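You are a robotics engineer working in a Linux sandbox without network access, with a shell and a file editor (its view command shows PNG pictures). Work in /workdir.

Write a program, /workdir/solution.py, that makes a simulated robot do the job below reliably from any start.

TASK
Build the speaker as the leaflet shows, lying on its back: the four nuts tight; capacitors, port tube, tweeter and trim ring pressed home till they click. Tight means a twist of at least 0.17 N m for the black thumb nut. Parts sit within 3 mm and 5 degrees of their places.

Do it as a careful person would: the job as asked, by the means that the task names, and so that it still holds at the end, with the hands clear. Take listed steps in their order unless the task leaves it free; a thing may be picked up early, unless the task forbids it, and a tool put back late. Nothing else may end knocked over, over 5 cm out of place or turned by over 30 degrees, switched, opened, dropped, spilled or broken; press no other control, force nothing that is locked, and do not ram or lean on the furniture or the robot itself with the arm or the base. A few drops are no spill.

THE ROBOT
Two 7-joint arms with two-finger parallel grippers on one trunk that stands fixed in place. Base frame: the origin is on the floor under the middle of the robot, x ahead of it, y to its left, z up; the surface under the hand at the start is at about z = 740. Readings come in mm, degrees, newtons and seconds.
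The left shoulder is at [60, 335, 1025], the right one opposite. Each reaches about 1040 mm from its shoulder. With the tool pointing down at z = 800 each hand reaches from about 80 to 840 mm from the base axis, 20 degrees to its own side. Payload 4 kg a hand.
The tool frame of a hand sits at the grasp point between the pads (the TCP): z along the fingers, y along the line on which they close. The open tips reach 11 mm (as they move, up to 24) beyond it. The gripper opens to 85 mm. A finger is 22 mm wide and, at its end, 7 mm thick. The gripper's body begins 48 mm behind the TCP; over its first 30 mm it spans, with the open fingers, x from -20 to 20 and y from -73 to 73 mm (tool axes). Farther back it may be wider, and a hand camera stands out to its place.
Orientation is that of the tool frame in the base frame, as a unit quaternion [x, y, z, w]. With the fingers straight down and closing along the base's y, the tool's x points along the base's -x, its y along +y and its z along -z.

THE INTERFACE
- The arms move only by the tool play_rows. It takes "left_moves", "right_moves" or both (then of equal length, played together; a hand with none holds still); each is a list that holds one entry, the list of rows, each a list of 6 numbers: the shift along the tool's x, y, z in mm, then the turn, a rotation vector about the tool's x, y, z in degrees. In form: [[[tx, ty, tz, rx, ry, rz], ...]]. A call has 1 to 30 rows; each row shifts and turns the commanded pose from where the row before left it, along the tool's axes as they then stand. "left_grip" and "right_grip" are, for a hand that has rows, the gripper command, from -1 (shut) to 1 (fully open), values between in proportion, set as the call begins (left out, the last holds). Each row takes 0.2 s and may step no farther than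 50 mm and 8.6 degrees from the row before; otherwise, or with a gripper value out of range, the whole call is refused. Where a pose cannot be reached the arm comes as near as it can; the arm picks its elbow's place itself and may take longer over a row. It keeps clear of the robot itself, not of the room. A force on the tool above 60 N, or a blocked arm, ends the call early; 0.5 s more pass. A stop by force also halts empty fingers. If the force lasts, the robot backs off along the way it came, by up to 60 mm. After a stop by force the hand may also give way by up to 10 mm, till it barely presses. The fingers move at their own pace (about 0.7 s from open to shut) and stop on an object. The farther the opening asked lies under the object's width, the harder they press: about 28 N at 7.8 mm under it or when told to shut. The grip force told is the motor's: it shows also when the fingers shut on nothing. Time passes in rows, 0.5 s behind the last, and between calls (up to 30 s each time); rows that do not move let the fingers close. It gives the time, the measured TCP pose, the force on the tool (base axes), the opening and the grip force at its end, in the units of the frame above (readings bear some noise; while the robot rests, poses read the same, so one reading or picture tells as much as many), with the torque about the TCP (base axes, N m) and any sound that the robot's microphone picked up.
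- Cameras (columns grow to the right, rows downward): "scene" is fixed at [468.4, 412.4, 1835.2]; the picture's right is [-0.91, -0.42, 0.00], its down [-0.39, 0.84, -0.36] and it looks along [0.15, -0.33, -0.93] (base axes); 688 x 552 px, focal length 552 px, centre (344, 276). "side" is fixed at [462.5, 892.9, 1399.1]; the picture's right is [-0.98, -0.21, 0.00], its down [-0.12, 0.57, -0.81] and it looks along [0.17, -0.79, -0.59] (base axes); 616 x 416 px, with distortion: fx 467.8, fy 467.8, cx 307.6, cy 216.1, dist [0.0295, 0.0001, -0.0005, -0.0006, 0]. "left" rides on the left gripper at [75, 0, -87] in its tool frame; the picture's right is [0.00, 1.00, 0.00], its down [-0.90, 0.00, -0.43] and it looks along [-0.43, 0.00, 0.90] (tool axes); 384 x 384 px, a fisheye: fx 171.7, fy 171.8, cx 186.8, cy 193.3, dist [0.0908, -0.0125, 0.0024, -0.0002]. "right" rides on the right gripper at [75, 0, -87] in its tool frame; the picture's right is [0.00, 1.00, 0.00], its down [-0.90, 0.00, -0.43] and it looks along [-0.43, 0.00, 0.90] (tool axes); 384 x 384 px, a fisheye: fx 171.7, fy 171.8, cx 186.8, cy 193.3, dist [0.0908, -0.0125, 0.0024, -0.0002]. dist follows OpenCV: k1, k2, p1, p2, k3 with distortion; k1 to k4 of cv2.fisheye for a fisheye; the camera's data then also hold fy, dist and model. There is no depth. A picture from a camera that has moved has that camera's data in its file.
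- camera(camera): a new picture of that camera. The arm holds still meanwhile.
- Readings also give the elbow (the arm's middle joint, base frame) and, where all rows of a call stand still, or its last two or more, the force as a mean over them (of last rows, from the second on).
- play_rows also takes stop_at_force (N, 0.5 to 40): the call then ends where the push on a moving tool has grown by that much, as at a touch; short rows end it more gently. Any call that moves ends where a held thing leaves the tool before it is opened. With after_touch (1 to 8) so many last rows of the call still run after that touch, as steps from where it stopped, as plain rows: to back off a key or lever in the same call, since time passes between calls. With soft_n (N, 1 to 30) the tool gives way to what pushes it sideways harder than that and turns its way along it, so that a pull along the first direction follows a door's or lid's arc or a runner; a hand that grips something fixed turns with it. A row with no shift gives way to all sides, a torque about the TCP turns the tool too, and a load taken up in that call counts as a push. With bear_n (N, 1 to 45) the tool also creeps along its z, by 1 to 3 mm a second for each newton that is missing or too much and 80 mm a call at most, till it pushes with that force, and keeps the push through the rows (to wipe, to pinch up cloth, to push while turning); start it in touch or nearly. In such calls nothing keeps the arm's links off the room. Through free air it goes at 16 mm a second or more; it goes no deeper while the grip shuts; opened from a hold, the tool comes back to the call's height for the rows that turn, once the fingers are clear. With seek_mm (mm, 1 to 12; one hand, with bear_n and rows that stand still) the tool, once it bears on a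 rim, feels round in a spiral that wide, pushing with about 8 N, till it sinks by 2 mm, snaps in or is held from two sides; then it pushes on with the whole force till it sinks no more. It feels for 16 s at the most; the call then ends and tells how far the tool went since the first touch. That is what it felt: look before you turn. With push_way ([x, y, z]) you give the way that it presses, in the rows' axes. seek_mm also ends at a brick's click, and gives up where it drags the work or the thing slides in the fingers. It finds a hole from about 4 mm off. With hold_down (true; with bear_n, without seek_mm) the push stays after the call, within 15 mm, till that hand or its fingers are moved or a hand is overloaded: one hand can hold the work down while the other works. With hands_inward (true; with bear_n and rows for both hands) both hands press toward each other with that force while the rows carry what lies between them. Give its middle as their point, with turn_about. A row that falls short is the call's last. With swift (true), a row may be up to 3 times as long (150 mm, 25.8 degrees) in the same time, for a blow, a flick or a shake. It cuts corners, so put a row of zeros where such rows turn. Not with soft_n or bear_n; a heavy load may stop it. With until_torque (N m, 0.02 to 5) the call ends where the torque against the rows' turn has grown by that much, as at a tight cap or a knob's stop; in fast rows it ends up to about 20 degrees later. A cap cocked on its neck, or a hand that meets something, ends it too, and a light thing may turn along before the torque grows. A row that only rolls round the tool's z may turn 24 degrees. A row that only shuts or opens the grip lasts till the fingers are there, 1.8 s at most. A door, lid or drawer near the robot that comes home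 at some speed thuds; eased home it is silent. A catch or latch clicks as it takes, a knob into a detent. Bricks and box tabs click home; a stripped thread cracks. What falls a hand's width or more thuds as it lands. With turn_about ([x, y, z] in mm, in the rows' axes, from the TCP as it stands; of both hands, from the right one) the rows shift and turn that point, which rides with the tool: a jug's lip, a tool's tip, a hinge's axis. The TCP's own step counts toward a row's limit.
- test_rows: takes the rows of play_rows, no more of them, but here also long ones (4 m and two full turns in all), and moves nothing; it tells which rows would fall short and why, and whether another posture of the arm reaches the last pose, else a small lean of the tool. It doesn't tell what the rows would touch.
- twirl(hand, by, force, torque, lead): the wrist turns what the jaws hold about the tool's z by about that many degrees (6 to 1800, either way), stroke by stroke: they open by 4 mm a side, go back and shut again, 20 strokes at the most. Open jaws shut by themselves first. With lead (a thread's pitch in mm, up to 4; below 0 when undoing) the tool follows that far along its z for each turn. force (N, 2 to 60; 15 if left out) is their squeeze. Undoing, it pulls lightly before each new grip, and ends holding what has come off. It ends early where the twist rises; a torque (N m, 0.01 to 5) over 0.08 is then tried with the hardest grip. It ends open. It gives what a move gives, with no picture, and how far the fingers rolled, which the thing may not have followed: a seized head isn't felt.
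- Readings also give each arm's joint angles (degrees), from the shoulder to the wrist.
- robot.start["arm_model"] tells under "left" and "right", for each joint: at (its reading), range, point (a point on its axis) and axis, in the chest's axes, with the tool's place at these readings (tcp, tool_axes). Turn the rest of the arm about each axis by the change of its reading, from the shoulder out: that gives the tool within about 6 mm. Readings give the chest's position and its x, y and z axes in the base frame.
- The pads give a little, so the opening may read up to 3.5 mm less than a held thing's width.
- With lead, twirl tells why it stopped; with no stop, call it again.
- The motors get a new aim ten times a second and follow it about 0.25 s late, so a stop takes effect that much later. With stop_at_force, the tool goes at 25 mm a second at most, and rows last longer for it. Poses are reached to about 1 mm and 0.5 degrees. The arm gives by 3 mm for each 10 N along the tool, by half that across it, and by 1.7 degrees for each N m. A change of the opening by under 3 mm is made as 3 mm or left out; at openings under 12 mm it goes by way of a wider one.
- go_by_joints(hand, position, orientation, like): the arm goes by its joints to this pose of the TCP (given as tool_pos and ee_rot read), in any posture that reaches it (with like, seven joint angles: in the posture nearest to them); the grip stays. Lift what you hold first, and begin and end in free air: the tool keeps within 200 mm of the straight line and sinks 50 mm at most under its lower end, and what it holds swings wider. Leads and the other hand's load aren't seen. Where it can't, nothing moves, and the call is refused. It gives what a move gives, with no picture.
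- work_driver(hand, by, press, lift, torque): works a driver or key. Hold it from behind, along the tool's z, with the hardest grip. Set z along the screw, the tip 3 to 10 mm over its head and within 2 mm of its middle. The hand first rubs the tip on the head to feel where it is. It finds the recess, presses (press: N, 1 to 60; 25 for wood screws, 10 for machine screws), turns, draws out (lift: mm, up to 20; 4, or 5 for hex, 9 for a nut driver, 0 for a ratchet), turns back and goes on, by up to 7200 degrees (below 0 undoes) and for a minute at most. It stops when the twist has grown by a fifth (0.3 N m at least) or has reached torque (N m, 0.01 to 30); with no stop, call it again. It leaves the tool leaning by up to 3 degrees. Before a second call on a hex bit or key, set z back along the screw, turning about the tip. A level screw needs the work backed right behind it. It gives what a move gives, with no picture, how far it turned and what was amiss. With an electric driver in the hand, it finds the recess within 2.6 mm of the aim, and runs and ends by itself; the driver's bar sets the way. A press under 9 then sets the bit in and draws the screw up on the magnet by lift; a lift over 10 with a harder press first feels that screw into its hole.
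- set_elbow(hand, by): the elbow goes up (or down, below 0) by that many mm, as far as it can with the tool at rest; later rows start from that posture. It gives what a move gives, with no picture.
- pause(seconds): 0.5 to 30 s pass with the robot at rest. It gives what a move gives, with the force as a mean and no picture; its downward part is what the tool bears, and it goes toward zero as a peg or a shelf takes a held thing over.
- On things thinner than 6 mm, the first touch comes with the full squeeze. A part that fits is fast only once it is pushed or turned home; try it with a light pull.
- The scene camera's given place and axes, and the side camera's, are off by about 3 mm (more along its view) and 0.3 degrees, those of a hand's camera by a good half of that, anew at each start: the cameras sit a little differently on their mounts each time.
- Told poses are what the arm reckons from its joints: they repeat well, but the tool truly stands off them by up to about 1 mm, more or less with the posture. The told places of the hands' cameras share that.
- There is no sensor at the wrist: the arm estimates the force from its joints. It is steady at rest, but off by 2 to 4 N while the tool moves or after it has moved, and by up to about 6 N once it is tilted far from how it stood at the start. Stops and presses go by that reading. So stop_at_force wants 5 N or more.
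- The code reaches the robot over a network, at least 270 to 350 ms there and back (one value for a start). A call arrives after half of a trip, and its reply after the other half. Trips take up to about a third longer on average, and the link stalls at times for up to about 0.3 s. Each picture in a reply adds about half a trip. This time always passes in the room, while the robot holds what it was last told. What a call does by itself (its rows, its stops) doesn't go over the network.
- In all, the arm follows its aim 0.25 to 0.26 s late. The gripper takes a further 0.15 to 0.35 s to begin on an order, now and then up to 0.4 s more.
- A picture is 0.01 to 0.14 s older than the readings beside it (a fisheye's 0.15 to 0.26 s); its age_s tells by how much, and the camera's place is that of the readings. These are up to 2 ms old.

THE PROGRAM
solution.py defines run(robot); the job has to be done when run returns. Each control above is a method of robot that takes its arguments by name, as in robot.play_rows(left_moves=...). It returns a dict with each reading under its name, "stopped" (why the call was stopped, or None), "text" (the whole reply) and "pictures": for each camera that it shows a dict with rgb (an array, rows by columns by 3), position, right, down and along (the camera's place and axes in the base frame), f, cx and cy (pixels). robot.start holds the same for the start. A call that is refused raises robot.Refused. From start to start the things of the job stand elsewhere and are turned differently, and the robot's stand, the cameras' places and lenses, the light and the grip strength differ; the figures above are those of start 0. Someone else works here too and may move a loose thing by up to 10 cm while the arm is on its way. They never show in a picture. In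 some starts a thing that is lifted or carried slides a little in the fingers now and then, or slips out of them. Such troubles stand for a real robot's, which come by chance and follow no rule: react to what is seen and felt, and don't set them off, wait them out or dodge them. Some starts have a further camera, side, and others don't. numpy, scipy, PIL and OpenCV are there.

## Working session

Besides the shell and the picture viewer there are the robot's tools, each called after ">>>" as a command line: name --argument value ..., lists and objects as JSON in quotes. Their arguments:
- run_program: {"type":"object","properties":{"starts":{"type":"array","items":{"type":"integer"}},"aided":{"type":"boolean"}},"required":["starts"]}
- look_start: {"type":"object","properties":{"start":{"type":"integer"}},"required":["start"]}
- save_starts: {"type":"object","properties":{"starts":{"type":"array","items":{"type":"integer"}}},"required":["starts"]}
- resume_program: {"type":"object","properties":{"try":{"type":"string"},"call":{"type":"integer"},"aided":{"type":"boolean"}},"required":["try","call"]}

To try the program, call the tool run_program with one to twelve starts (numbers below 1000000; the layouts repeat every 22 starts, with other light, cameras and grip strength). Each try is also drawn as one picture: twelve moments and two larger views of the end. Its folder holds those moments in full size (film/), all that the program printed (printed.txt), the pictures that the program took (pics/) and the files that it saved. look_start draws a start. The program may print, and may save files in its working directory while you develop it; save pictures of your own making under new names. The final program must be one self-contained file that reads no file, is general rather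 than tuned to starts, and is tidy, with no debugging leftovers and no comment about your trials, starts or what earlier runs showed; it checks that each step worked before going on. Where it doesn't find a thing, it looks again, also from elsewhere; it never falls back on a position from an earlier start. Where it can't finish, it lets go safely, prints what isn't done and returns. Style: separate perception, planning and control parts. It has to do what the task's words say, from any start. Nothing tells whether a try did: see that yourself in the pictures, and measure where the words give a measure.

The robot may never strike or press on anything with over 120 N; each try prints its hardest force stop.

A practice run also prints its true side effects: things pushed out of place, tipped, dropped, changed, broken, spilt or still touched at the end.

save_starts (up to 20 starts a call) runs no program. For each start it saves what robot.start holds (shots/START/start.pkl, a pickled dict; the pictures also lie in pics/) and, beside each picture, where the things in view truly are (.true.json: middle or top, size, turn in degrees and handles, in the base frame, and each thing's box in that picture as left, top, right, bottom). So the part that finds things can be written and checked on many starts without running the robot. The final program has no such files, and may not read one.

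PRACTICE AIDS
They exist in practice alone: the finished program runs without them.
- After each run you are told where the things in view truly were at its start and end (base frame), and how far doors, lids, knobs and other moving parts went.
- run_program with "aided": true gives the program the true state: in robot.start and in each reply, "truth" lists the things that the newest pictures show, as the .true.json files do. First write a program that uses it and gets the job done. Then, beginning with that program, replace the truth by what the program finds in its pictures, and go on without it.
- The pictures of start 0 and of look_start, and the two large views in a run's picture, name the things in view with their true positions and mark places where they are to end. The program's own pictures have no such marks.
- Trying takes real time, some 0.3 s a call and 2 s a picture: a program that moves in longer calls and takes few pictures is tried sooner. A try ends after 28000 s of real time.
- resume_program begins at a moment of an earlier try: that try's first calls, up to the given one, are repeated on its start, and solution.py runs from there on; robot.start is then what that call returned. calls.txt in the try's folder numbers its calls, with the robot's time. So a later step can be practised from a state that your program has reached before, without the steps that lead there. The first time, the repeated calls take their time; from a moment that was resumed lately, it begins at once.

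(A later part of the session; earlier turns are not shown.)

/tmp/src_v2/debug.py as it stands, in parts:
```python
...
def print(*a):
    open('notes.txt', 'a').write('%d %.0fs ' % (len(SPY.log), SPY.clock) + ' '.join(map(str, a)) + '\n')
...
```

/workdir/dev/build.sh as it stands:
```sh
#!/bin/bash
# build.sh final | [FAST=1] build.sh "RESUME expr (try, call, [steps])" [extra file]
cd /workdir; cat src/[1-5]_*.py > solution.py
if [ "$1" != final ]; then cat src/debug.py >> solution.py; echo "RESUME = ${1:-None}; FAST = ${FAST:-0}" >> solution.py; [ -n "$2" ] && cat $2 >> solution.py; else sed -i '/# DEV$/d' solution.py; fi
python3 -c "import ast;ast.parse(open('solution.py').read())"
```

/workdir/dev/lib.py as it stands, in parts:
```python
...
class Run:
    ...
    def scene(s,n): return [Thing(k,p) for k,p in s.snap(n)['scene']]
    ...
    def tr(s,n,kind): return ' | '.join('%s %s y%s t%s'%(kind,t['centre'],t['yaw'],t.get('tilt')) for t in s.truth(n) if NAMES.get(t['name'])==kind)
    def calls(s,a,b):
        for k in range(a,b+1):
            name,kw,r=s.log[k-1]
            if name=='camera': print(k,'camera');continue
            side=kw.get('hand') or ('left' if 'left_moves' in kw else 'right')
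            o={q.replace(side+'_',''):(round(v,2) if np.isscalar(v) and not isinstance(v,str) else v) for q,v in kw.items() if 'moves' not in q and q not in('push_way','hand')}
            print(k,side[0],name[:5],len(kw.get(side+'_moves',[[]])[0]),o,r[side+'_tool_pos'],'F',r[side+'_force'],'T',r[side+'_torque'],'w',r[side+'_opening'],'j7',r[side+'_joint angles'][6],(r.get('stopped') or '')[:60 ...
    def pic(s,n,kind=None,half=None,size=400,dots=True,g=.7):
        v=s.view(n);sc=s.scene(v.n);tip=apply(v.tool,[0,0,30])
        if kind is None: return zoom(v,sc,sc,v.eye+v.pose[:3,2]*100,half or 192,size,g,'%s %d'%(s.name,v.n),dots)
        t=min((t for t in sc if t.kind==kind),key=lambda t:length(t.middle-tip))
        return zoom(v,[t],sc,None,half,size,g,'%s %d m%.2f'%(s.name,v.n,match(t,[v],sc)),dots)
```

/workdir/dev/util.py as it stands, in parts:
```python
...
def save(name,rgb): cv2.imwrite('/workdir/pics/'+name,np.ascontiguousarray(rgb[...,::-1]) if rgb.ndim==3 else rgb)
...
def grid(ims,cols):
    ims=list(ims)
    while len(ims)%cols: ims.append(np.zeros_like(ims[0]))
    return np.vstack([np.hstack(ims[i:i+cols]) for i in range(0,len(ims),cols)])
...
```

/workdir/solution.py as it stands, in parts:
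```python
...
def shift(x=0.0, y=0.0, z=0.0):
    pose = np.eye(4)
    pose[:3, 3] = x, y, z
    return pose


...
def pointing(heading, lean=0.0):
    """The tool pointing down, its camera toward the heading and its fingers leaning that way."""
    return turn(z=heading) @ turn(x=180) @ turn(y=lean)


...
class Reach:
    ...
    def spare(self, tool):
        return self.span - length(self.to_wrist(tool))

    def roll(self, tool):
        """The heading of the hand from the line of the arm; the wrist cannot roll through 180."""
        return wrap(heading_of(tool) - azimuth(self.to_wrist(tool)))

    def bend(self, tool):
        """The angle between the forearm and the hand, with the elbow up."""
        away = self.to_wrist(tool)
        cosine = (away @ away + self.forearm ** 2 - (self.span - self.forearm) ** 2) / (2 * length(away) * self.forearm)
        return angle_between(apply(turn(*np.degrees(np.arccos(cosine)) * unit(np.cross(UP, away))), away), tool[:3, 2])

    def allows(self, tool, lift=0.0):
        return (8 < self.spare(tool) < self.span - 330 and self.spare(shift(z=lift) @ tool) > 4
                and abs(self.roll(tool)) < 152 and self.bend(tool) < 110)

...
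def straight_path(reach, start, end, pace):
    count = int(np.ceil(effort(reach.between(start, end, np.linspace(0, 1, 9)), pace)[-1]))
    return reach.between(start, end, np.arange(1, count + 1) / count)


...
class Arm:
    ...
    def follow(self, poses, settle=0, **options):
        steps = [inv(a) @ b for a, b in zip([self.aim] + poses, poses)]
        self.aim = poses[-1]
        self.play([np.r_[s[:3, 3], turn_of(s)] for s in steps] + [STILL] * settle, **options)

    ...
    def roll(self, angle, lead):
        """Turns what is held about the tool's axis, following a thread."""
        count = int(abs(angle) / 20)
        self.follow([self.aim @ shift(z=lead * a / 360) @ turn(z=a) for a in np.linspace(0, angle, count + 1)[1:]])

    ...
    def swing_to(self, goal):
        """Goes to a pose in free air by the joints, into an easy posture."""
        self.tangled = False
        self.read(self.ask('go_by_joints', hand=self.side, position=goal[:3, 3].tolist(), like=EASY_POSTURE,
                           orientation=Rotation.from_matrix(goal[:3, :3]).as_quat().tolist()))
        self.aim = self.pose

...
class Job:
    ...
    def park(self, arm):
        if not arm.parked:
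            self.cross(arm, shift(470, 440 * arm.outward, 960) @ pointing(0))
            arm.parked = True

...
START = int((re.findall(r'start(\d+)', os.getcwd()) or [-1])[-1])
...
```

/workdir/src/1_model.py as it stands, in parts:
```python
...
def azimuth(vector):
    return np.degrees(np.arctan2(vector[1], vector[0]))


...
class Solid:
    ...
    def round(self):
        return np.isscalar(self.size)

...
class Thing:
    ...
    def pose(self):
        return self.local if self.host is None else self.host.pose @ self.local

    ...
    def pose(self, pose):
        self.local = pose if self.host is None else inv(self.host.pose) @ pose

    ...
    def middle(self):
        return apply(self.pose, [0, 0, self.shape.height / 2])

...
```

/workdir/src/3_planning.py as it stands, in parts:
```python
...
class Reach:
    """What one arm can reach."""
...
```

```bash
cd /workdir/dev; export OMP_NUM_THREADS=1; cat > t13.py <<'E'
from lib import *
ims=[]
for name,ns in (('015_start13',(191,198,200)),('015_start20',(398,452)),('015_start36',(415,))):
    r=Run(name)
    for n in ns:
        print(name,n,r.tr(n,'brace'),[ (t.middle.round(1),azimuth(t.pose[:,2]).round()) for t in r.scene(n) if t.kind=='brace'])
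        ims.append(r.pic(n,None))
    if name=='015_start13': r.calls(186,203); print(Reach(r.start,'right').__dict__)
    del r
save('a.png',grid(ims,3))
E
python3 t13.py
```

```text
015_start13 191 brace [654.0, -209.0, 845.0] y120.0 t90 [(array([ 654.2, -208.8,  845.4]), np.float64(30.0))]
015_start13 198 brace [661.0, -206.0, 907.0] y-166.0 t90 [(array([ 655., -210.,  804.]), np.float64(-150.0))]
015_start13 200 brace [636.0, -220.0, 913.0] y-165.0 t90 [(array([ 655., -210.,  804.]), np.float64(-150.0))]
186 r play_ 5 {'stop_at_force': 7} [650.6, -418.6, 764.6] F [-2.1, 0.6, 2.4] T [0.11, -0.05, -0.09] w 43.9 j7 23.7  
187 r play_ 1 {'grip': -1.0} [650.5, -418.1, 764.8] F [-2.2, 0.1, 1.7] T [0.08, -0.26, -0.02] w 29.9 j7 23.6  
188 r play_ 12 {} [649.7, -418.3, 979.7] F [-0.7, -0.4, -0.3] T [0.12, -0.25, 0.13] w 29.9 j7 15.8  
189 r go_by 0 {'position': [644.297901441677, -224.36683974890235, 980.0], 'like': [10, 45, 0, 75, 0, 60, 0], 'orientation': [0.8137976813493738, -0.46984631039295405, -0.2961981327260241, -0.1710100716628342]} [644.5, -224.4, 980.0] F [2.4, 0.5, 1.5] T [-0.15, 0.07, 0.38] w 29.9 j7 -61.4  
190 r play_ 9 {} [663.7, -225.4, 853.8] F [1.4, 1.1, 2.3] T [-0.32, -0.03, 0.3] w 29.9 j7 -54.9  
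191 camera
192 r play_ 12 {'stop_at_force': 5} [665.0, -227.0, 813.0] F [1.7, 1.1, 4.4] T [-0.37, -0.09, 0.34] w 29.9 j7 -52.4 stopped in row 12 (right hand): the force on the tool change 
193 r play_ 1 {'grip': -0.11} [664.9, -227.0, 812.9] F [1.6, 1.2, 3.4] T [-0.42, -0.06, 0.36] w 37.7 j7 -52.3  
194 r play_ 3 {} [664.3, -226.9, 857.9] F [1.6, 1.4, 1.0] T [-0.25, 0.06, 0.41] w 37.7 j7 -54.8  
195 r play_ 7 {'grip': -0.34} [645.9, -224.3, 979.7] F [0.7, 1.2, 1.1] T [-0.18, -0.05, 0.2] w 29.9 j7 -61.4  
196 r go_by 0 {'position': [604.9720868352424, -238.88362913266803, 980.0], 'like': [10, 45, 0, 75, 0, 60, 0], 'orientation': [0.875426098065593, 0.23456971600980464, 0.4082178936767346, -0.10938165494661493]} [605.0, -239.3, 980.4] F [0.0, -0.6, 2.7] T [-0.08, 0.21, 0.14] w 29.9 j7 37.4  
197 r play_ 6 {'grip': -0.34} [604.8, -238.2, 925.2] F [0.9, -0.5, 3.0] T [-0.07, 0.24, 0.09] w 29.9 j7 39.3  
198 camera
199 r play_ 3 {} [579.8, -253.0, 931.1] F [1.5, -0.6, 1.2] T [-0.11, 0.24, 0.33] w 29.9 j7 38.8  
200 camera
201 r play_ 3 {} [579.6, -252.9, 976.3] F [0.1, -1.6, 1.4] T [0.16, 0.12, 0.24] w 29.9 j7 36.0  
202 r play_ 4 {'grip': 1.0} [579.6, -253.1, 980.0] F [0.9, -2.0, 0.8] T [0.22, 0.02, 0.39] w 84.8 j7 35.8  thud
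203 r go_by 0 {'position': [544.27880591039, -210.0, 980.0], 'like': [10, 45, 0, 75, 0, 60, 0], 'orientation': [0.9848077530122081, 1.0632884247878856e-17, 0.17364817766693033, 6.030208312509488e-17]} [544.8, -209.9, 980.2] F [0.4, 0.2, 0.1] T [0.04, -0.05, -0.05] w 84.8 j7 -23.9  
{'shoulder': array([  57.57, -334.92, 1024.9 ]), 'forearm': np.float64(314.4680905910804), 'span': np.float64(735.278475443926), 'hand': np.float64(309.50016155084637)}
015_start20 398 brace [680.0, -376.0, 849.0] y90.0 t90 [(array([ 680., -310.,  804.]), np.float64(-90.0))]
015_start20 452 brace [719.0, -166.0, 921.0] y62.0 t90 [(array([ 680., -235.,  804.]), np.float64(-120.0))]
015_start36 415 brace [704.0, -297.0, 854.0] y-91.0 t90 [(array([ 705., -360.,  804.]), np.float64(90.0))]
```

View /workdir/pics/a.png

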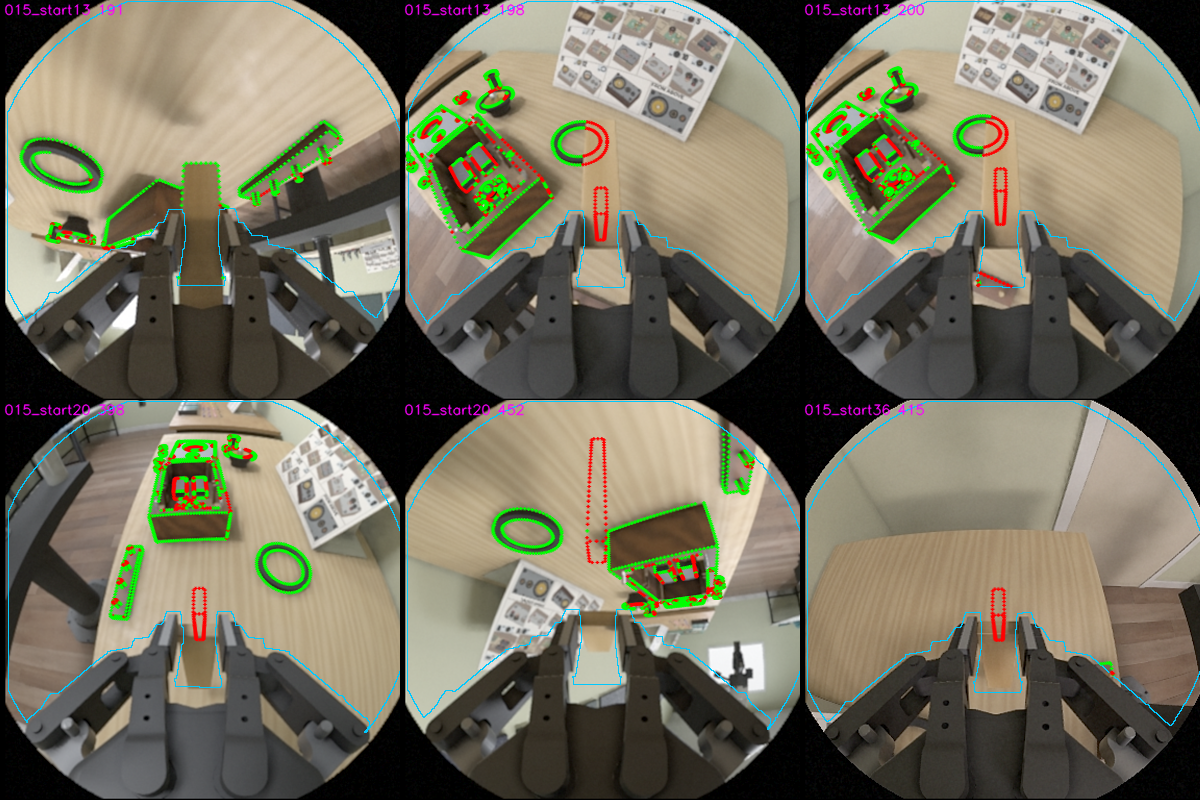

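```bash
cd /workdir; cat > dev/x_lean.py <<'E'
EXP_STARTS = (0, 1, 2, 3)
def experiment(job):
    rng = np.random.default_rng(START)
    arm = job.arms[START % 2]
    job.park(job.arms[1 - START % 2])
    bad = 0
    for k in range(70):
        while True:
            h, lean = rng.uniform(-180, 180), rng.choice([-50, -40, -30, -20, 40, 50, 60, 70])
            goal = shift(rng.uniform(520, 900), rng.uniform(-400, 400), 980) @ pointing(h, lean)
            if arm.reach.allows(goal) and arm.reach.allows(shift(z=-210) @ goal, 100) and (goal[0, 3] < 780 or goal[1, 3] > 0): break
        path = job.planner.path(arm, goal, 85)
        arm.follow(path, settle=2)
        r = SPY.log[-1][2]
        miss = arm.miss(goal)
        print(k, 'lean', lean, 'roll', round(arm.reach.roll(goal)), 'bend', round(arm.reach.bend(goal)), 'spare', round(arm.reach.spare(goal)), 'maxbend', round(max(arm.reach.bend(p) for p in path)), 'miss', round(miss, 1), np.round(r[arm.side + '_joint angles']), 'BAD' * int(miss > 4), arm.stopped)
        if miss > 4:
            arm.aim = arm.pose
            arm.follow(straight_path(arm.reach, arm.aim, goal, 20), settle=2)
            print('    again', round(arm.miss(goal), 1), SPY.log[-2][2]['text'][:200].replace('\n', ' '))
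            if arm.miss(goal) > 4:
                try:
                    arm.swing_to(goal); print('    joints', round(arm.miss(goal), 1), np.round(SPY.log[-1][2][arm.side + '_joint angles']))
                except Setback as e: print('    ', e)
        arm.aim = arm.pose
E
cp solution.py /tmp/sol_drop.py; FAST=1 dev/build.sh None dev/x_lean.py
```

```text
(no output)
```

>>> run_program --starts '[0,1,2,3]' --aided true

```text
start 0: the program ran to its end; ended at 376 s after 94 calls; force stops 0; side effects: none; picture: runs/016_start0/film.png
truly, at the start (base frame, mm): speaker cabinet middle [640.0, 45.0, 787.0], turned -90.0 degrees; crossover board middle [686.0, -166.0, 750.0], turned -79.0 degrees; copper coil middle [650.0, -307.0, 748.0], turned -68.0 degrees; damping pad middle [576.0, -145.0, 752.0], turned -83.0 degrees; damping pad middle [589.0, -258.0, 752.0], turned -98.0 degrees; cross brace middle [626.0, -386.0, 755.0], turned -89.0 degrees; dowel middle [523.0, -184.0, 759.0], turned -91.0 degrees; dowel middle [522.0, -224.0, 759.0], turned -91.0 degrees; dowel middle [522.0, -264.0, 759.0], turned -91.0 degrees; speaker baffle middle [645.0, 336.0, 760.0], turned -90.0 degrees; woofer middle [830.0, 198.0, 773.0], turned -85.0 degrees; yellow capacitor middle [709.0, -297.0, 752.0], turned -87.0 degrees; yellow capacitor middle [727.0, -390.0, 752.0], turned -84.0 degrees; black thumb nut middle [534.0, 443.0, 747.0], turned -78.0 degrees; black thumb nut middle [518.0, 369.0, 747.0], turned -93.0 degrees; black thumb nut middle [523.0, 221.0, 747.0], turned -90.0 degrees
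truly, at the end (base frame, mm): speaker cabinet middle [640.0, 45.0, 787.0], turned -90.0 degrees; crossover board middle [686.0, -166.0, 750.0], turned -79.0 degrees; copper coil middle [650.0, -307.0, 748.0], turned -68.0 degrees; damping pad middle [576.0, -145.0, 752.0], turned -83.0 degrees; damping pad middle [589.0, -258.0, 752.0], turned -98.0 degrees; cross brace middle [626.0, -386.0, 755.0], turned -89.0 degrees; dowel middle [523.0, -184.0, 759.0], turned -91.0 degrees; dowel middle [522.0, -224.0, 759.0], turned -91.0 degrees; dowel middle [522.0, -264.0, 759.0], turned -91.0 degrees; dowel middle [521.0, -304.0, 759.0], turned -91.0 degrees; speaker baffle middle [645.0, 336.0, 760.0], turned -90.0 degrees; woofer middle [830.0, 198.0, 773.0], turned -85.0 degrees; yellow capacitor middle [709.0, -297.0, 752.0], turned -87.0 degrees; yellow capacitor middle [727.0, -390.0, 752.0], turned -84.0 degrees; black thumb nut middle [534.0, 443.0, 747.0], turned -78.0 degrees; black thumb nut middle [518.0, 369.0, 747.0], turned -93.0 degrees

start 1: the program ran to its end; ended at 346 s after 85 calls; force stops 0; side effects: none; picture: runs/016_start1/film.png
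truly, at the start (base frame, mm): speaker cabinet middle [655.0, 32.0, 787.0], turned -97.0 degrees; crossover board middle [672.0, -181.0, 750.0], turned -80.0 degrees; copper coil middle [664.0, -307.0, 748.0], turned -65.0 degrees; damping pad middle [595.0, -160.0, 752.0], turned -87.0 degrees; damping pad middle [595.0, -270.0, 752.0], turned -95.0 degrees; cross brace middle [609.0, -410.0, 755.0], turned -98.0 degrees; dowel middle [539.0, -148.0, 759.0], turned -92.0 degrees; dowel middle [537.0, -188.0, 759.0], turned -92.0 degrees; dowel middle [536.0, -228.0, 759.0], turned -92.0 degrees; dowel middle [534.0, -268.0, 759.0], turned -92.0 degrees; speaker baffle middle [654.0, 382.0, 760.0], turned -89.0 degrees; woofer middle [861.0, 261.0, 773.0], turned -61.0 degrees; yellow capacitor middle [594.0, -337.0, 752.0], turned -68.0 degrees; yellow capacitor middle [718.0, -297.0, 752.0], turned -71.0 degrees; black thumb nut middle [541.0, 493.0, 747.0], turned -68.0 degrees; black thumb nut middle [539.0, 377.0, 747.0], turned -103.0 degrees
truly, at the end (base frame, mm): speaker cabinet middle [655.0, 32.0, 787.0], turned -97.0 degrees; crossover board middle [672.0, -181.0, 750.0], turned -80.0 degrees; copper coil middle [664.0, -307.0, 748.0], turned -65.0 degrees; damping pad middle [595.0, -160.0, 752.0], turned -87.0 degrees; damping pad middle [595.0, -270.0, 752.0], turned -95.0 degrees; cross brace middle [609.0, -410.0, 755.0], turned -98.0 degrees; dowel middle [539.0, -148.0, 759.0], turned -92.0 degrees; dowel middle [537.0, -188.0, 759.0], turned -92.0 degrees; dowel middle [536.0, -228.0, 759.0], turned -92.0 degrees; dowel middle [534.0, -268.0, 759.0], turned -92.0 degrees; speaker baffle middle [654.0, 382.0, 760.0], turned -89.0 degrees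; woofer middle [861.0, 261.0, 773.0], turned -61.0 degrees; yellow capacitor middle [594.0, -337.0, 752.0], turned -68.0 degrees; yellow capacitor middle [718.0, -297.0, 752.0], turned -71.0 degrees; black thumb nut middle [541.0, 493.0, 747.0], turned -68.0 degrees; black thumb nut middle [539.0, 377.0, 747.0], turned -103.0 degrees

start 2: the program ran to its end; ended at 443 s after 100 calls; force stops 0; side effects: none; picture: runs/016_start2/film.png
truly, at the start (base frame, mm): speaker cabinet middle [596.0, 74.0, 787.0], turned -86.0 degrees; crossover board middle [685.0, -168.0, 750.0], turned -87.0 degrees; copper coil middle [691.0, -260.0, 748.0], turned -65.0 degrees; damping pad middle [604.0, -127.0, 752.0], turned -87.0 degrees; damping pad middle [596.0, -293.0, 752.0], turned -87.0 degrees; cross brace middle [604.0, -380.0, 755.0], turned -102.0 degrees; dowel middle [543.0, -181.0, 759.0], turned -89.0 degrees; dowel middle [543.0, -221.0, 759.0], turned -89.0 degrees; dowel middle [544.0, -261.0, 759.0], turned -89.0 degrees; dowel middle [544.0, -301.0, 759.0], turned -89.0 degrees; speaker baffle middle [646.0, 391.0, 760.0], turned -87.0 degrees; woofer middle [778.0, 141.0, 773.0], turned -109.0 degrees; yellow capacitor middle [666.0, -308.0, 752.0], turned -72.0 degrees; yellow capacitor middle [756.0, -288.0, 752.0], turned -60.0 degrees; black thumb nut middle [526.0, 437.0, 747.0], turned -79.0 degrees; black thumb nut middle [531.0, 366.0, 747.0], turned -86.0 degrees
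truly, at the end (base frame, mm): speaker cabinet middle [596.0, 74.0, 787.0], turned -86.0 degrees; crossover board middle [685.0, -168.0, 750.0], turned -87.0 degrees; copper coil middle [691.0, -260.0, 748.0], turned -65.0 degrees; damping pad middle [604.0, -127.0, 752.0], turned -87.0 degrees; damping pad middle [596.0, -293.0, 752.0], turned -87.0 degrees; cross brace middle [604.0, -380.0, 755.0], turned -102.0 degrees; dowel middle [543.0, -181.0, 759.0], turned -89.0 degrees; dowel middle [543.0, -221.0, 759.0], turned -89.0 degrees; dowel middle [544.0, -261.0, 759.0], turned -89.0 degrees; dowel middle [544.0, -301.0, 759.0], turned -89.0 degrees; speaker baffle middle [646.0, 391.0, 760.0], turned -87.0 degrees; woofer middle [778.0, 141.0, 773.0], turned -109.0 degrees; yellow capacitor middle [666.0, -308.0, 752.0], turned -72.0 degrees; yellow capacitor middle [756.0, -288.0, 752.0], turned -60.0 degrees; black thumb nut middle [526.0, 437.0, 747.0], turned -79.0 degrees; black thumb nut middle [531.0, 366.0, 747.0], turned -86.0 degrees

start 3: the program ran to its end; ended at 390 s after 99 calls; force stops 0; side effects: none; picture: runs/016_start3/film.png
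truly, at the start (base frame, mm): speaker cabinet middle [638.0, 67.0, 787.0], turned -91.0 degrees; crossover board middle [673.0, -153.0, 750.0], turned -85.0 degrees; copper coil middle [647.0, -281.0, 748.0], turned -93.0 degrees; damping pad middle [587.0, -138.0, 752.0], turned -80.0 degrees; damping pad middle [585.0, -265.0, 752.0], turned -83.0 degrees; cross brace middle [615.0, -375.0, 755.0], turned -121.0 degrees; dowel middle [523.0, -136.0, 759.0], turned -89.0 degrees; dowel middle [524.0, -176.0, 759.0], turned -89.0 degrees; dowel middle [524.0, -216.0, 759.0], turned -89.0 degrees; dowel middle [525.0, -256.0, 759.0], turned -89.0 degrees; speaker baffle middle [639.0, 353.0, 760.0], turned -91.0 degrees; woofer middle [860.0, 271.0, 773.0], turned -123.0 degrees; yellow capacitor middle [695.0, -250.0, 752.0], turned -123.0 degrees; yellow capacitor middle [770.0, -303.0, 752.0], turned -71.0 degrees; black thumb nut middle [526.0, 440.0, 747.0], turned -90.0 degrees; black thumb nut middle [522.0, 399.0, 747.0], turned -85.0 degrees
truly, at the end (base frame, mm): speaker cabinet middle [638.0, 67.0, 787.0], turned -91.0 degrees; crossover board middle [673.0, -153.0, 750.0], turned -85.0 degrees; copper coil middle [647.0, -281.0, 748.0], turned -93.0 degrees; damping pad middle [587.0, -138.0, 752.0], turned -80.0 degrees; damping pad middle [585.0, -265.0, 752.0], turned -83.0 degrees; cross brace middle [615.0, -375.0, 755.0], turned -121.0 degrees; dowel middle [523.0, -136.0, 759.0], turned -89.0 degrees; dowel middle [524.0, -176.0, 759.0], turned -89.0 degrees; dowel middle [524.0, -216.0, 759.0], turned -89.0 degrees; dowel middle [525.0, -256.0, 759.0], turned -89.0 degrees; speaker baffle middle [639.0, 353.0, 760.0], turned -91.0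 degrees; woofer middle [860.0, 271.0, 773.0], turned -123.0 degrees; yellow capacitor middle [695.0, -250.0, 752.0], turned -123.0 degrees; yellow capacitor middle [770.0, -303.0, 752.0], turned -71.0 degrees; black thumb nut middle [526.0, 440.0, 747.0], turned -90.0 degrees; black thumb nut middle [522.0, 399.0, 747.0], turned -85.0 degrees
```

```bash
cd /workdir; for d in runs/016*; do echo == $d; grep -c lean $d/notes.txt; grep -B1 -A2 -E "BAD|CRASH" $d/notes.txt | cut -c1-220 | head -40; done
```

```text
== runs/016_start0
70
12 46s 10 lean -20 roll -55 bend 94 spare 70 maxbend 102 miss 1.4 [ -4.  54. -50.  51.  51. 104.  38.]  
13 48s 11 lean -40 roll 114 bend 51 spare 213 maxbend 131 miss 421.8 [  8.  61.   7.  23.   5. 118.  27.] BAD 
14 49s     again 414.9 clock: 48.3 left_tool_pos: [627.2, 310.9, 980.5] left_ee_rot: [0.947, -0.248, -0.198, -0.052] left_force: [0.9, 0.1, 0.1] left_torque: [0.06, -0.01, -0.02] left_opening: 85.1 left_grasp_force: 0.0 
15 55s     joints 0.4 [  1.  36.  40.  91. -68.  68. -72.]
--
29 113s 25 lean -50 roll 105 bend 62 spare 147 maxbend 110 miss 1.8 [-33.  50. -40.  73. -24.  49. -94.]  
31 118s 26 lean -30 roll -133 bend 53 spare 133 maxbend 141 miss 525.7 [ -7.  72. -48.  16.   4. 118. -69.] BAD 
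33 120s     again 527.9 clock: 119.0 left_tool_pos: [629.2, 175.0, 979.8] left_ee_rot: [0.85, 0.373, -0.331, 0.171] left_force: [0.8, 0.1, -0.6] left_torque: [0.09, 0.37, -0.13] left_opening: 85.1 left_grasp_force: 0.1 l
34 129s     joints 0.9 [ 23.  49. -54.  70.  69.  72.  99.]
36 135s 27 lean -30 roll 101 bend 77 spare 63 maxbend 133 miss 486.4 [ 44.  64.  15.  19.   9. 117.  50.] BAD 
37 136s     again 483.3 clock: 135.2 left_tool_pos: [557.1, 17.7, 980.0] left_ee_rot: [0.733, -0.634, -0.182, -0.17] left_force: [3.2, 0.8, -0.6] left_torque: [-0.08, 0.35, 0.24] left_opening: 85.1 left_grasp_force: 0.0 
38 144s     joints 0.8 [ 28.  56.  56.  50. -73.  95. -81.]
--
42 166s 31 lean -40 roll -96 bend 67 spare 155 maxbend 91 miss 1.4 [54. 42. 36. 79. 19. 57. 94.]  
44 169s 32 lean -30 roll 143 bend 37 spare 255 maxbend 137 miss 351.5 [ 33.  67.  38.  20.  -1. 117.  63.] BAD 
45 171s     again 355.5 clock: 169.4 left_tool_pos: [629.0, 192.5, 978.9] left_ee_rot: [0.758, -0.566, -0.256, -0.198] left_force: [3.2, 2.0, 0.0] left_torque: [-0.16, 0.11, 0.28] left_opening: 85.1 left_grasp_force: 0.1
46 180s     joints 1.4 [  30.   26.   46.  102.  -56.   50. -100.]
48 185s 33 lean -50 roll -137 bend 32 spare 279 maxbend 141 miss 474.8 [  1.  64. -20.  25. -11. 117. -53.] BAD 
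50 187s     again 478.1 clock: 186.1 left_tool_pos: [593.8, 160.2, 980.8] left_ee_rot: [0.912, 0.267, -0.296, 0.094] left_force: [2.0, 2.5, -0.6] left_torque: [-0.18, 0.45, 0.06] left_opening: 85.1 left_grasp_force: 0.1 
51 194s     joints 0.8 [ 67.  29.  22. 106.  72.  22.  74.]
--
64 249s 46 lean -40 roll -71 bend 93 spare 65 maxbend 104 miss 1.4 [73. 56. 43. 52.  6. 86. 84.]  
65 251s 47 lean -30 roll 95 bend 72 spare 122 maxbend 137 miss 551.6 [ 55.  67.  38.  19.  -0. 117.  64.] BAD 
66 252s     again 551.9 clock: 250.9 left_tool_pos: [536.8, -11.8, 978.8] left_ee_rot: [-0.628, 0.706, 0.216, 0.247] left_force: [1.9, 2.6, -0.4] left_torque: [-0.39, -0.18, 0.12] left_opening: 85.1 left_grasp_force: 0.1
67 260s     joints 1.4 [ 17.  43.  34.  68. -52.  83. -73.]
--
74 293s 54 lean -30 roll 146 bend 42 spare 175 maxbend 97 miss 1.3 [ -25.   43.  -53.   81. -150.  -44.   10.]  
76 302s 55 lean 50 roll -94 bend 67 spare 263 maxbend 83 miss 48.8 [ -27.  104. -148.  108.  -88. -105.  175.] BAD 
77 302s     again 48.8 clock: 301.5 left_tool_pos: [535.7, 179.2, 979.6] left_ee_rot: [0.769, -0.517, 0.311, 0.208] left_force: [-0.1, 1.3, -0.8] left_torque: [-0.4, 0.09, -0.16] left_opening: 85.1 left_grasp_force: 0.0 
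78 312s     joints 0.8 [-53.  62. -85. 100.  21.  47.  61.]
--
89 359s 66 lean -40 roll 121 bend 42 spare 291 maxbend 50 miss 1.3 [ 24.  25.  40. 108. -68.  58. -71.]  
90 363s 67 lean -30 roll -56 bend 92 spare 102 maxbend 127 miss 281.7 [ -9.  59. -18.  35.  -3. 117. -34.] BAD 
91 364s     again 277.9 clock: 362.7 left_tool_pos: [575.7, 297.7, 980.3] left_ee_rot: [0.926, 0.239, -0.283, 0.075] left_force: [1.5, 0.7, 0.2] left_torque: [0.06, 0.16, -0.04] left_opening: 85.1 left_grasp_force: 0.0 l
92 369s     joints 1.0 [ -5.  46. -27.  61.  40.  98.  44.]
== runs/016_start1
70
2 12s 0 lean 60 roll -65 bend 68 spare 8 maxbend 81 miss 10.7 [ 81.  73.  61.  32.  -6.  53. -66.] BAD 
3 14s     again 10.6 clock: 12.3 left_tool_pos: [470.0, 451.0, 959.8] left_ee_rot: [1.0, 0.015, -0.001, 0.009] left_force: [3.0, 20.1, -1.9] left_mean force: [2.86, 17.0, -3.06] left_torque: [-0.91, 0.33, 0.59] left_open
3 14s      the robot refused: it found no way there; nothing moved
4 17s 1 lean 40 roll -39 bend 51 spare 56 maxbend 61 miss 22.9 [ 70.  56.  44.  51. -12.  48. -36.] BAD 
5 18s     again 1.1 clock: 16.7 left_tool_pos: [469.1, 439.9, 960.3] left_ee_rot: [1.0, 0.0, 0.001, -0.001] left_force: [-1.0, -0.6, 1.0] left_mean force: [-0.91, -0.72, 1.21] left_torque: [0.14, 0.01, -0.11] left_openin
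6 23s 2 lean -50 roll -74 bend 85 spare 124 maxbend 110 miss 1.6 [ 12.  47.  19.  70. -58.  92. -54.]  
--
44 190s 39 lean -50 roll 107 bend 57 spare 185 maxbend 95 miss 1.6 [32. 39. -3. 85. 62. 59. 71.]  
46 195s 40 lean -30 roll -145 bend 47 spare 141 maxbend 141 miss 520.9 [ 36.  68.  31.  20.  12. 117.  63.] BAD 
47 196s     again 520.5 clock: 194.8 left_tool_pos: [469.1, 440.0, 960.1] left_ee_rot: [1.0, 0.0, 0.001, -0.001] left_force: [0.0, -0.5, 1.0] left_torque: [0.12, 0.06, -0.16] left_opening: 85.2 left_grasp_force: 0.0 left
48 206s     joints 1.1 [  57.   53.   73.   76.  -79.   77. -105.]
--
54 227s 46 lean -40 roll 82 bend 75 spare 162 maxbend 88 miss 3.5 [48. 43. 47. 81. 10. 63. 89.]  
55 230s 47 lean -30 roll -85 bend 72 spare 170 maxbend 136 miss 316.8 [ 21.  63.  42.  31.  -7. 117.  53.] BAD 
56 231s     again 314.6 clock: 229.5 left_tool_pos: [469.3, 439.9, 960.2] left_ee_rot: [1.0, 0.0, 0.001, -0.001] left_force: [-1.0, -0.8, 0.9] left_torque: [0.15, -0.09, 0.05] left_opening: 85.2 left_grasp_force: 0.1 lef
57 237s     joints 1.0 [  8.  39.  47.  82. -55.  88. -56.]
--
59 246s 49 lean -20 roll 96 bend 94 spare 15 maxbend 107 miss 0.7 [38. 58.  2. 27. 18. 92. 98.]  
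60 249s 50 lean -50 roll -60 bend 104 spare 49 maxbend 139 miss 317.6 [ 39.  64.  24.  20.   1. 117.  52.] BAD 
61 250s     again 309.3 clock: 249.0 left_tool_pos: [469.3, 439.9, 960.1] left_ee_rot: [1.0, 0.0, 0.001, -0.001] left_force: [-0.3, -1.8, 0.6] left_torque: [0.31, 0.0, 0.0] left_opening: 85.2 left_grasp_force: 0.1 left_j
62 257s     joints 0.9 [  1.  58.   2.  44. -44. 105. -60.]
--
65 269s 53 lean -50 roll 114 bend 51 spare 216 maxbend 76 miss 1.5 [ -6.  40. -32.  91.  80.  66.  66.]  
67 273s 54 lean -40 roll -92 bend 65 spare 213 maxbend 143 miss 477.8 [ 16.  68.   7.  21.  35. 117.  64.] BAD 
68 274s     again 476.5 clock: 272.6 left_tool_pos: [469.2, 440.0, 960.1] left_ee_rot: [1.0, 0.0, 0.001, -0.001] left_force: [0.1, -0.9, 0.7] left_mean force: [0.13, -0.92, 0.84] left_torque: [0.13, 0.13, 0.1] left_openi
69 281s     joints 1.0 [  8.  33.  32.  92. -59.  77. -59.]
== runs/016_start2
70
9 43s 7 lean -30 roll -133 bend 39 spare 306 maxbend 74 miss 1.4 [ -3.  16. -13. 110.  41.  41. 103.]  
11 48s 8 lean -50 roll 135 bend 39 spare 140 maxbend 140 miss 722.2 [ 34.  58.  17.  37.   7. 117.  38.] BAD 
12 49s     again 720.1 clock: 47.5 left_tool_pos: [542.8, 161.5, 980.3] left_ee_rot: [0.834, -0.45, -0.281, -0.151] left_force: [-0.3, -2.1, -0.4] left_mean force: [-0.41, -2.17, -0.45] left_torque: [0.28, 0.14, 0.03] le
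13 56s     joints 1.4 [ 49.  45.  23.  74. -76.  49. -88.]
14 60s 9 lean 50 roll 124 bend 95 spare 140 maxbend 95 miss 5.0 [  46.   55.   60.   75.    3.   83. -102.] BAD 
15 62s     again 1.2 clock: 60.3 left_tool_pos: [537.6, 381.3, 977.2] left_ee_rot: [0.546, 0.725, 0.25, -0.337] left_force: [0.2, -1.9, -0.1] left_mean force: [0.38, -1.54, -0.25] left_torque: [0.2, 0.13, 0.14] left_open
16 65s 10 lean 70 roll 93 bend 79 spare 184 maxbend 94 miss 1.5 [  83.   62.   61.   87.   26.   48. -104.]  
--
28 118s 20 lean 50 roll 3 bend 22 spare 83 maxbend 106 miss 1.4 [ 37.  60. -46.  56.  72.  34. -44.]  
29 123s 21 lean 70 roll 14 bend 40 spare 305 maxbend 40 miss 5.4 [ -17.   43.  -32.  110.  150.   49. -144.] BAD 
30 125s     again 1.0 clock: 123.2 left_tool_pos: [766.9, 347.4, 982.6] left_ee_rot: [0.815, 0.066, 0.573, -0.05] left_force: [1.4, -0.4, -2.9] left_mean force: [1.01, -0.16, -3.29] left_torque: [0.06, -0.2, -0.11] left_
31 130s 22 lean -30 roll 144 bend 48 spare 130 maxbend 101 miss 4.2 [   7.   46.  -43.   69.   19.   48. -158.] BAD 
32 132s     again 1.8 clock: 130.4 left_tool_pos: [627.7, -65.8, 982.0] left_ee_rot: [0.507, 0.822, -0.139, 0.219] left_force: [-2.3, 0.4, -3.6] left_mean force: [-1.67, -0.07, -3.27] left_torque: [-0.19, -0.31, -0.2] le
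33 136s 23 lean -20 roll -92 bend 75 spare 121 maxbend 128 miss 500.3 [ 10.  66. -23.  15.   1. 118. -50.] BAD 
34 137s     again 492.5 clock: 136.0 left_tool_pos: [615.8, 111.8, 977.8] left_ee_rot: [0.948, 0.229, -0.214, 0.059] left_force: [-0.7, -0.7, -1.4] left_torque: [-0.02, 0.09, -0.02] left_opening: 85.1 left_grasp_force: 0
35 144s     joints 1.0 [-18.  52. -63.  66.  62.  95.  64.]
--
37 154s 25 lean 50 roll -55 bend 44 spare 186 maxbend 44 miss 3.2 [ 19.  57.  72.  86.  76. -87. -76.]  
38 157s 26 lean -40 roll 130 bend 55 spare 70 maxbend 108 miss 380.0 [  34.   69.   99.   53.  100.  -90. -175.] BAD 
39 158s     again 380.0 clock: 156.9 left_tool_pos: [768.9, 264.8, 978.5] left_ee_rot: [0.974, 0.15, 0.168, -0.024] left_force: [0.7, -0.3, -2.2] left_torque: [0.03, 0.15, -0.08] left_opening: 85.1 left_grasp_force: 0.1 
40 172s     joints 0.7 [  23.   58.   54.   52.  -83.   75. -102.]
41 174s 27 lean -50 roll 111 bend 50 spare 286 maxbend 51 miss 1.2 [ 22.  37.  55. 108. -86.  79. -54.]  
43 179s 28 lean -40 roll -123 bend 40 spare 322 maxbend 144 miss 380.8 [-16.  67. -39.  30.  -2. 117. -58.] BAD 
44 181s     again 382.5 clock: 179.4 left_tool_pos: [589.8, 259.2, 979.1] left_ee_rot: [0.847, 0.358, -0.359, 0.161] left_force: [-1.5, -2.3, -1.5] left_torque: [0.29, 0.17, -0.18] left_opening: 85.1 left_grasp_force: 0.
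45 188s     joints 0.2 [-10.  24. -44. 113.  72.  54.  70.]
--
48 204s 31 lean -40 roll -92 bend 79 spare 74 maxbend 108 miss 1.5 [  4.  53. -28.  53.  62.  87.  75.]  
49 208s 32 lean -40 roll 135 bend 63 spare 20 maxbend 140 miss 936.8 [ 28.  68.  38.  19.   1. 117.  66.] BAD 
51 211s     again 942.0 clock: 209.3 left_tool_pos: [639.9, 243.6, 979.0] left_ee_rot: [0.771, -0.539, -0.275, -0.199] left_force: [-0.1, -2.0, 1.3] left_torque: [-0.01, 0.06, 0.05] left_opening: 85.1 left_grasp_force: 0
52 221s     joints 1.0 [  52.   62.   27.   30.  -57.   68. -121.]
--
54 234s 34 lean -20 roll 82 bend 91 spare 44 maxbend 96 miss 1.6 [ 38.  53.  27.  42. -40.  96. -73.]  
55 237s 35 lean -50 roll -111 bend 53 spare 203 maxbend 135 miss 600.5 [ 21.  64. -23.  18.   2. 117. -47.] BAD 
56 238s     again 597.3 clock: 237.1 left_tool_pos: [553.7, 14.0, 978.3] left_ee_rot: [0.969, 0.109, -0.222, 0.025] left_force: [-0.4, -1.5, 0.6] left_torque: [0.26, 0.09, 0.0] left_opening: 85.1 left_grasp_force: 0.0 le
57 245s     joints 1.0 [ 18.  37. -11.  88.  69.  58.  69.]
--
67 291s 45 lean 60 roll 118 bend 108 spare 33 maxbend 108 miss 1.6 [  43.   67.  -20.   36. -111. -113.   61.]  
69 297s 46 lean -40 roll -100 bend 86 spare 13 maxbend 113 miss 349.2 [  20.   70.  -96.   36.  -96. -104.  175.] BAD 
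70 298s     again 348.8 clock: 297.2 left_tool_pos: [607.7, -70.2, 979.9] left_ee_rot: [0.892, -0.449, 0.048, 0.022] left_force: [-0.3, -0.2, -1.0] left_torque: [0.0, 0.17, -0.2] left_opening: 85.1 left_grasp_force: 0.0 
71 312s     joints 0.8 [ 54.  66. -30.  25.  67.  90.  94.]
== runs/016_start3
70
13 53s 11 lean -30 roll -99 bend 75 spare 82 maxbend 87 miss 2.1 [ 37.  50.  42.  57. -61.  88. -79.]  
15 58s 12 lean -30 roll 116 bend 54 spare 196 maxbend 133 miss 412.4 [ 19.  67. -28.  16.   2. 118. -55.] BAD 
16 59s     again 410.2 clock: 57.6 left_tool_pos: [469.3, 440.2, 960.1] left_ee_rot: [1.0, 0.001, 0.003, -0.001] left_force: [-0.3, -0.7, -0.8] left_mean force: [-0.37, -0.71, -0.77] left_torque: [0.21, -0.15, 0.1] left_
17 66s     joints 1.2 [ 13.  39. -50.  86.  62.  72.  79.]
--
24 99s 19 lean -30 roll -89 bend 68 spare 188 maxbend 82 miss 2.4 [-15.  31.  14.  86. -40.  72. -69.]  
26 104s 20 lean -40 roll 91 bend 68 spare 171 maxbend 137 miss 457.0 [-12.  60. -18.  32.  -3. 117. -35.] BAD 
27 105s     again 447.7 clock: 103.5 left_tool_pos: [469.3, 440.2, 960.1] left_ee_rot: [1.0, 0.001, 0.003, -0.001] left_force: [0.3, -0.6, -0.8] left_mean force: [0.27, -0.55, -0.7] left_torque: [0.12, 0.01, 0.06] left_o
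28 110s     joints 0.9 [ 20.  39. -27.  81.  58.  78.  64.]
--
32 129s 24 lean -20 roll 33 bend 94 spare 102 maxbend 94 miss 1.3 [ 14.  42. -15.  62.  19.  95.  26.]  
33 131s 25 lean -40 roll -84 bend 93 spare 22 maxbend 130 miss 387.1 [ 21.  58.  -5.  30.   3. 117.  -2.] BAD 
34 132s     again 380.8 clock: 130.8 left_tool_pos: [469.4, 440.2, 960.0] left_ee_rot: [1.0, 0.001, 0.003, -0.001] left_force: [0.1, -0.5, 0.3] left_torque: [-0.04, 0.04, 0.01] left_opening: 85.2 left_grasp_force: 0.0 le
35 137s     joints 0.9 [ 25.  62.  19.  31. -56.  97. -80.]
36 140s 26 lean -40 roll 86 bend 67 spare 232 maxbend 140 miss 604.9 [ 13.  70. -41.  17.   2. 118. -65.] BAD 
37 141s     again 601.9 clock: 139.8 left_tool_pos: [469.4, 440.1, 959.9] left_ee_rot: [1.0, 0.001, 0.003, -0.001] left_force: [0.7, -0.1, 0.9] left_torque: [-0.06, 0.18, 0.02] left_opening: 85.2 left_grasp_force: 0.0 le
38 148s     joints 1.2 [  2.  32. -30.  95.  57.  77.  55.]
39 152s 27 lean 70 roll 95 bend 86 spare 66 maxbend 86 miss 2.5 [-20.  77. -65.  48.  -8.  69.  92.]  
40 156s 28 lean 40 roll -9 bend 43 spare 47 maxbend 76 miss 17.0 [ 62.  55.  17.  46. -13.  41.  -1.] BAD 
41 157s     again 11.0 clock: 155.9 left_tool_pos: [465.2, 447.8, 959.6] left_ee_rot: [1.0, -0.001, 0.003, 0.008] left_force: [-7.7, 12.0, -0.9] left_mean force: [-7.55, 12.09, -0.94] left_torque: [-0.48, -0.24, -0.28] l
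41 157s      the robot refused: it found no way there; nothing moved
42 163s 29 lean -20 roll -107 bend 76 spare 76 maxbend 106 miss 30.2 [ 39.  44.  27.  60. -38.  78. -95.] BAD 
43 164s     again 1.6 clock: 162.8 left_tool_pos: [469.2, 440.5, 960.0] left_ee_rot: [1.0, 0.002, -0.001, 0.001] left_force: [0.3, -0.6, 0.1] left_mean force: [0.27, -0.65, -0.15] left_torque: [0.16, 0.08, 0.11] left_ope
44 171s 30 lean 70 roll 105 bend 89 spare 151 maxbend 89 miss 0.6 [-56.  77. -77.  74.   1.  63.  90.]  
--
58 238s 44 lean 60 roll 75 bend 58 spare 292 maxbend 87 miss 1.1 [-72.  75. -92. 105.  54.  31.  25.]  
59 243s 45 lean 70 roll -1 bend 32 spare 254 maxbend 56 miss 4.5 [ 37.  45. -25.  99. -16. -35.  29.] BAD 
60 244s     again 1.7 clock: 242.6 left_tool_pos: [469.3, 440.4, 960.0] left_ee_rot: [1.0, 0.002, 0.0, 0.001] left_force: [-0.3, -0.3, -0.3] left_mean force: [-0.33, -0.5, -0.32] left_torque: [0.1, -0.12, 0.12] left_open
61 250s 46 lean -40 roll 118 bend 74 spare 15 maxbend 106 miss 1.5 [ 46.  64.  -8.  26.  44.  74. 111.]  
63 255s 47 lean -20 roll -96 bend 74 spare 116 maxbend 132 miss 360.8 [ 46.  65.  30.  19.   1. 118.  57.] BAD 
64 256s     again 359.3 clock: 254.8 left_tool_pos: [469.3, 440.3, 960.0] left_ee_rot: [1.0, 0.002, 0.0, 0.001] left_force: [0.1, -0.4, 0.4] left_torque: [0.1, -0.03, 0.09] left_opening: 85.2 left_grasp_force: 0.1 left_j
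65 264s     joints 1.0 [ 35.  42.  39.  68. -45.  83. -75.]
66 268s 48 lean -20 roll 89 bend 91 spare 33 maxbend 125 miss 312.4 [ 23.  62.  -5.  19.  -3. 118. -20.] BAD 
67 269s     again 304.3 clock: 267.7 left_tool_pos: [469.3, 440.3, 959.9] left_ee_rot: [1.0, 0.002, -0.001, 0.001] left_force: [-0.4, -0.5, -1.2] left_torque: [0.07, -0.11, 0.08] left_opening: 85.2 left_grasp_force: 0.2 
68 275s     joints 0.9 [ 25.  58. -44.  37.  56.  98.  78.]
70 280s 49 lean -20 roll -150 bend 49 spare 200 maxbend 125 miss 374.6 [ 30.  62.   2.  18.   3. 118.  12.] BAD 
71 285s     again 1.6 clock: 279.6 left_tool_pos: [469.4, 440.3, 960.0] left_ee_rot: [1.0, 0.002, 0.0, 0.001] left_force: [-0.6, -1.3, -0.9] left_torque: [0.2, -0.16, 0.08] left_opening: 85.2 left_grasp_force: 0.2 left_j
72 287s 50 lean -20 roll -145 bend 61 spare 101 maxbend 61 miss 1.4 [  20.   42.   24.   62.  -32.   65. -129.]  
73 289s 51 lean -20 roll -130 bend 82 spare 21 maxbend 82 miss 1.0 [  12.   57.   20.   30.  -33.   83. -124.]  
75 294s 52 lean -40 roll 85 bend 69 spare 218 maxbend 134 miss 423.5 [  0.  66. -25.  14.   1. 118. -53.] BAD 
```

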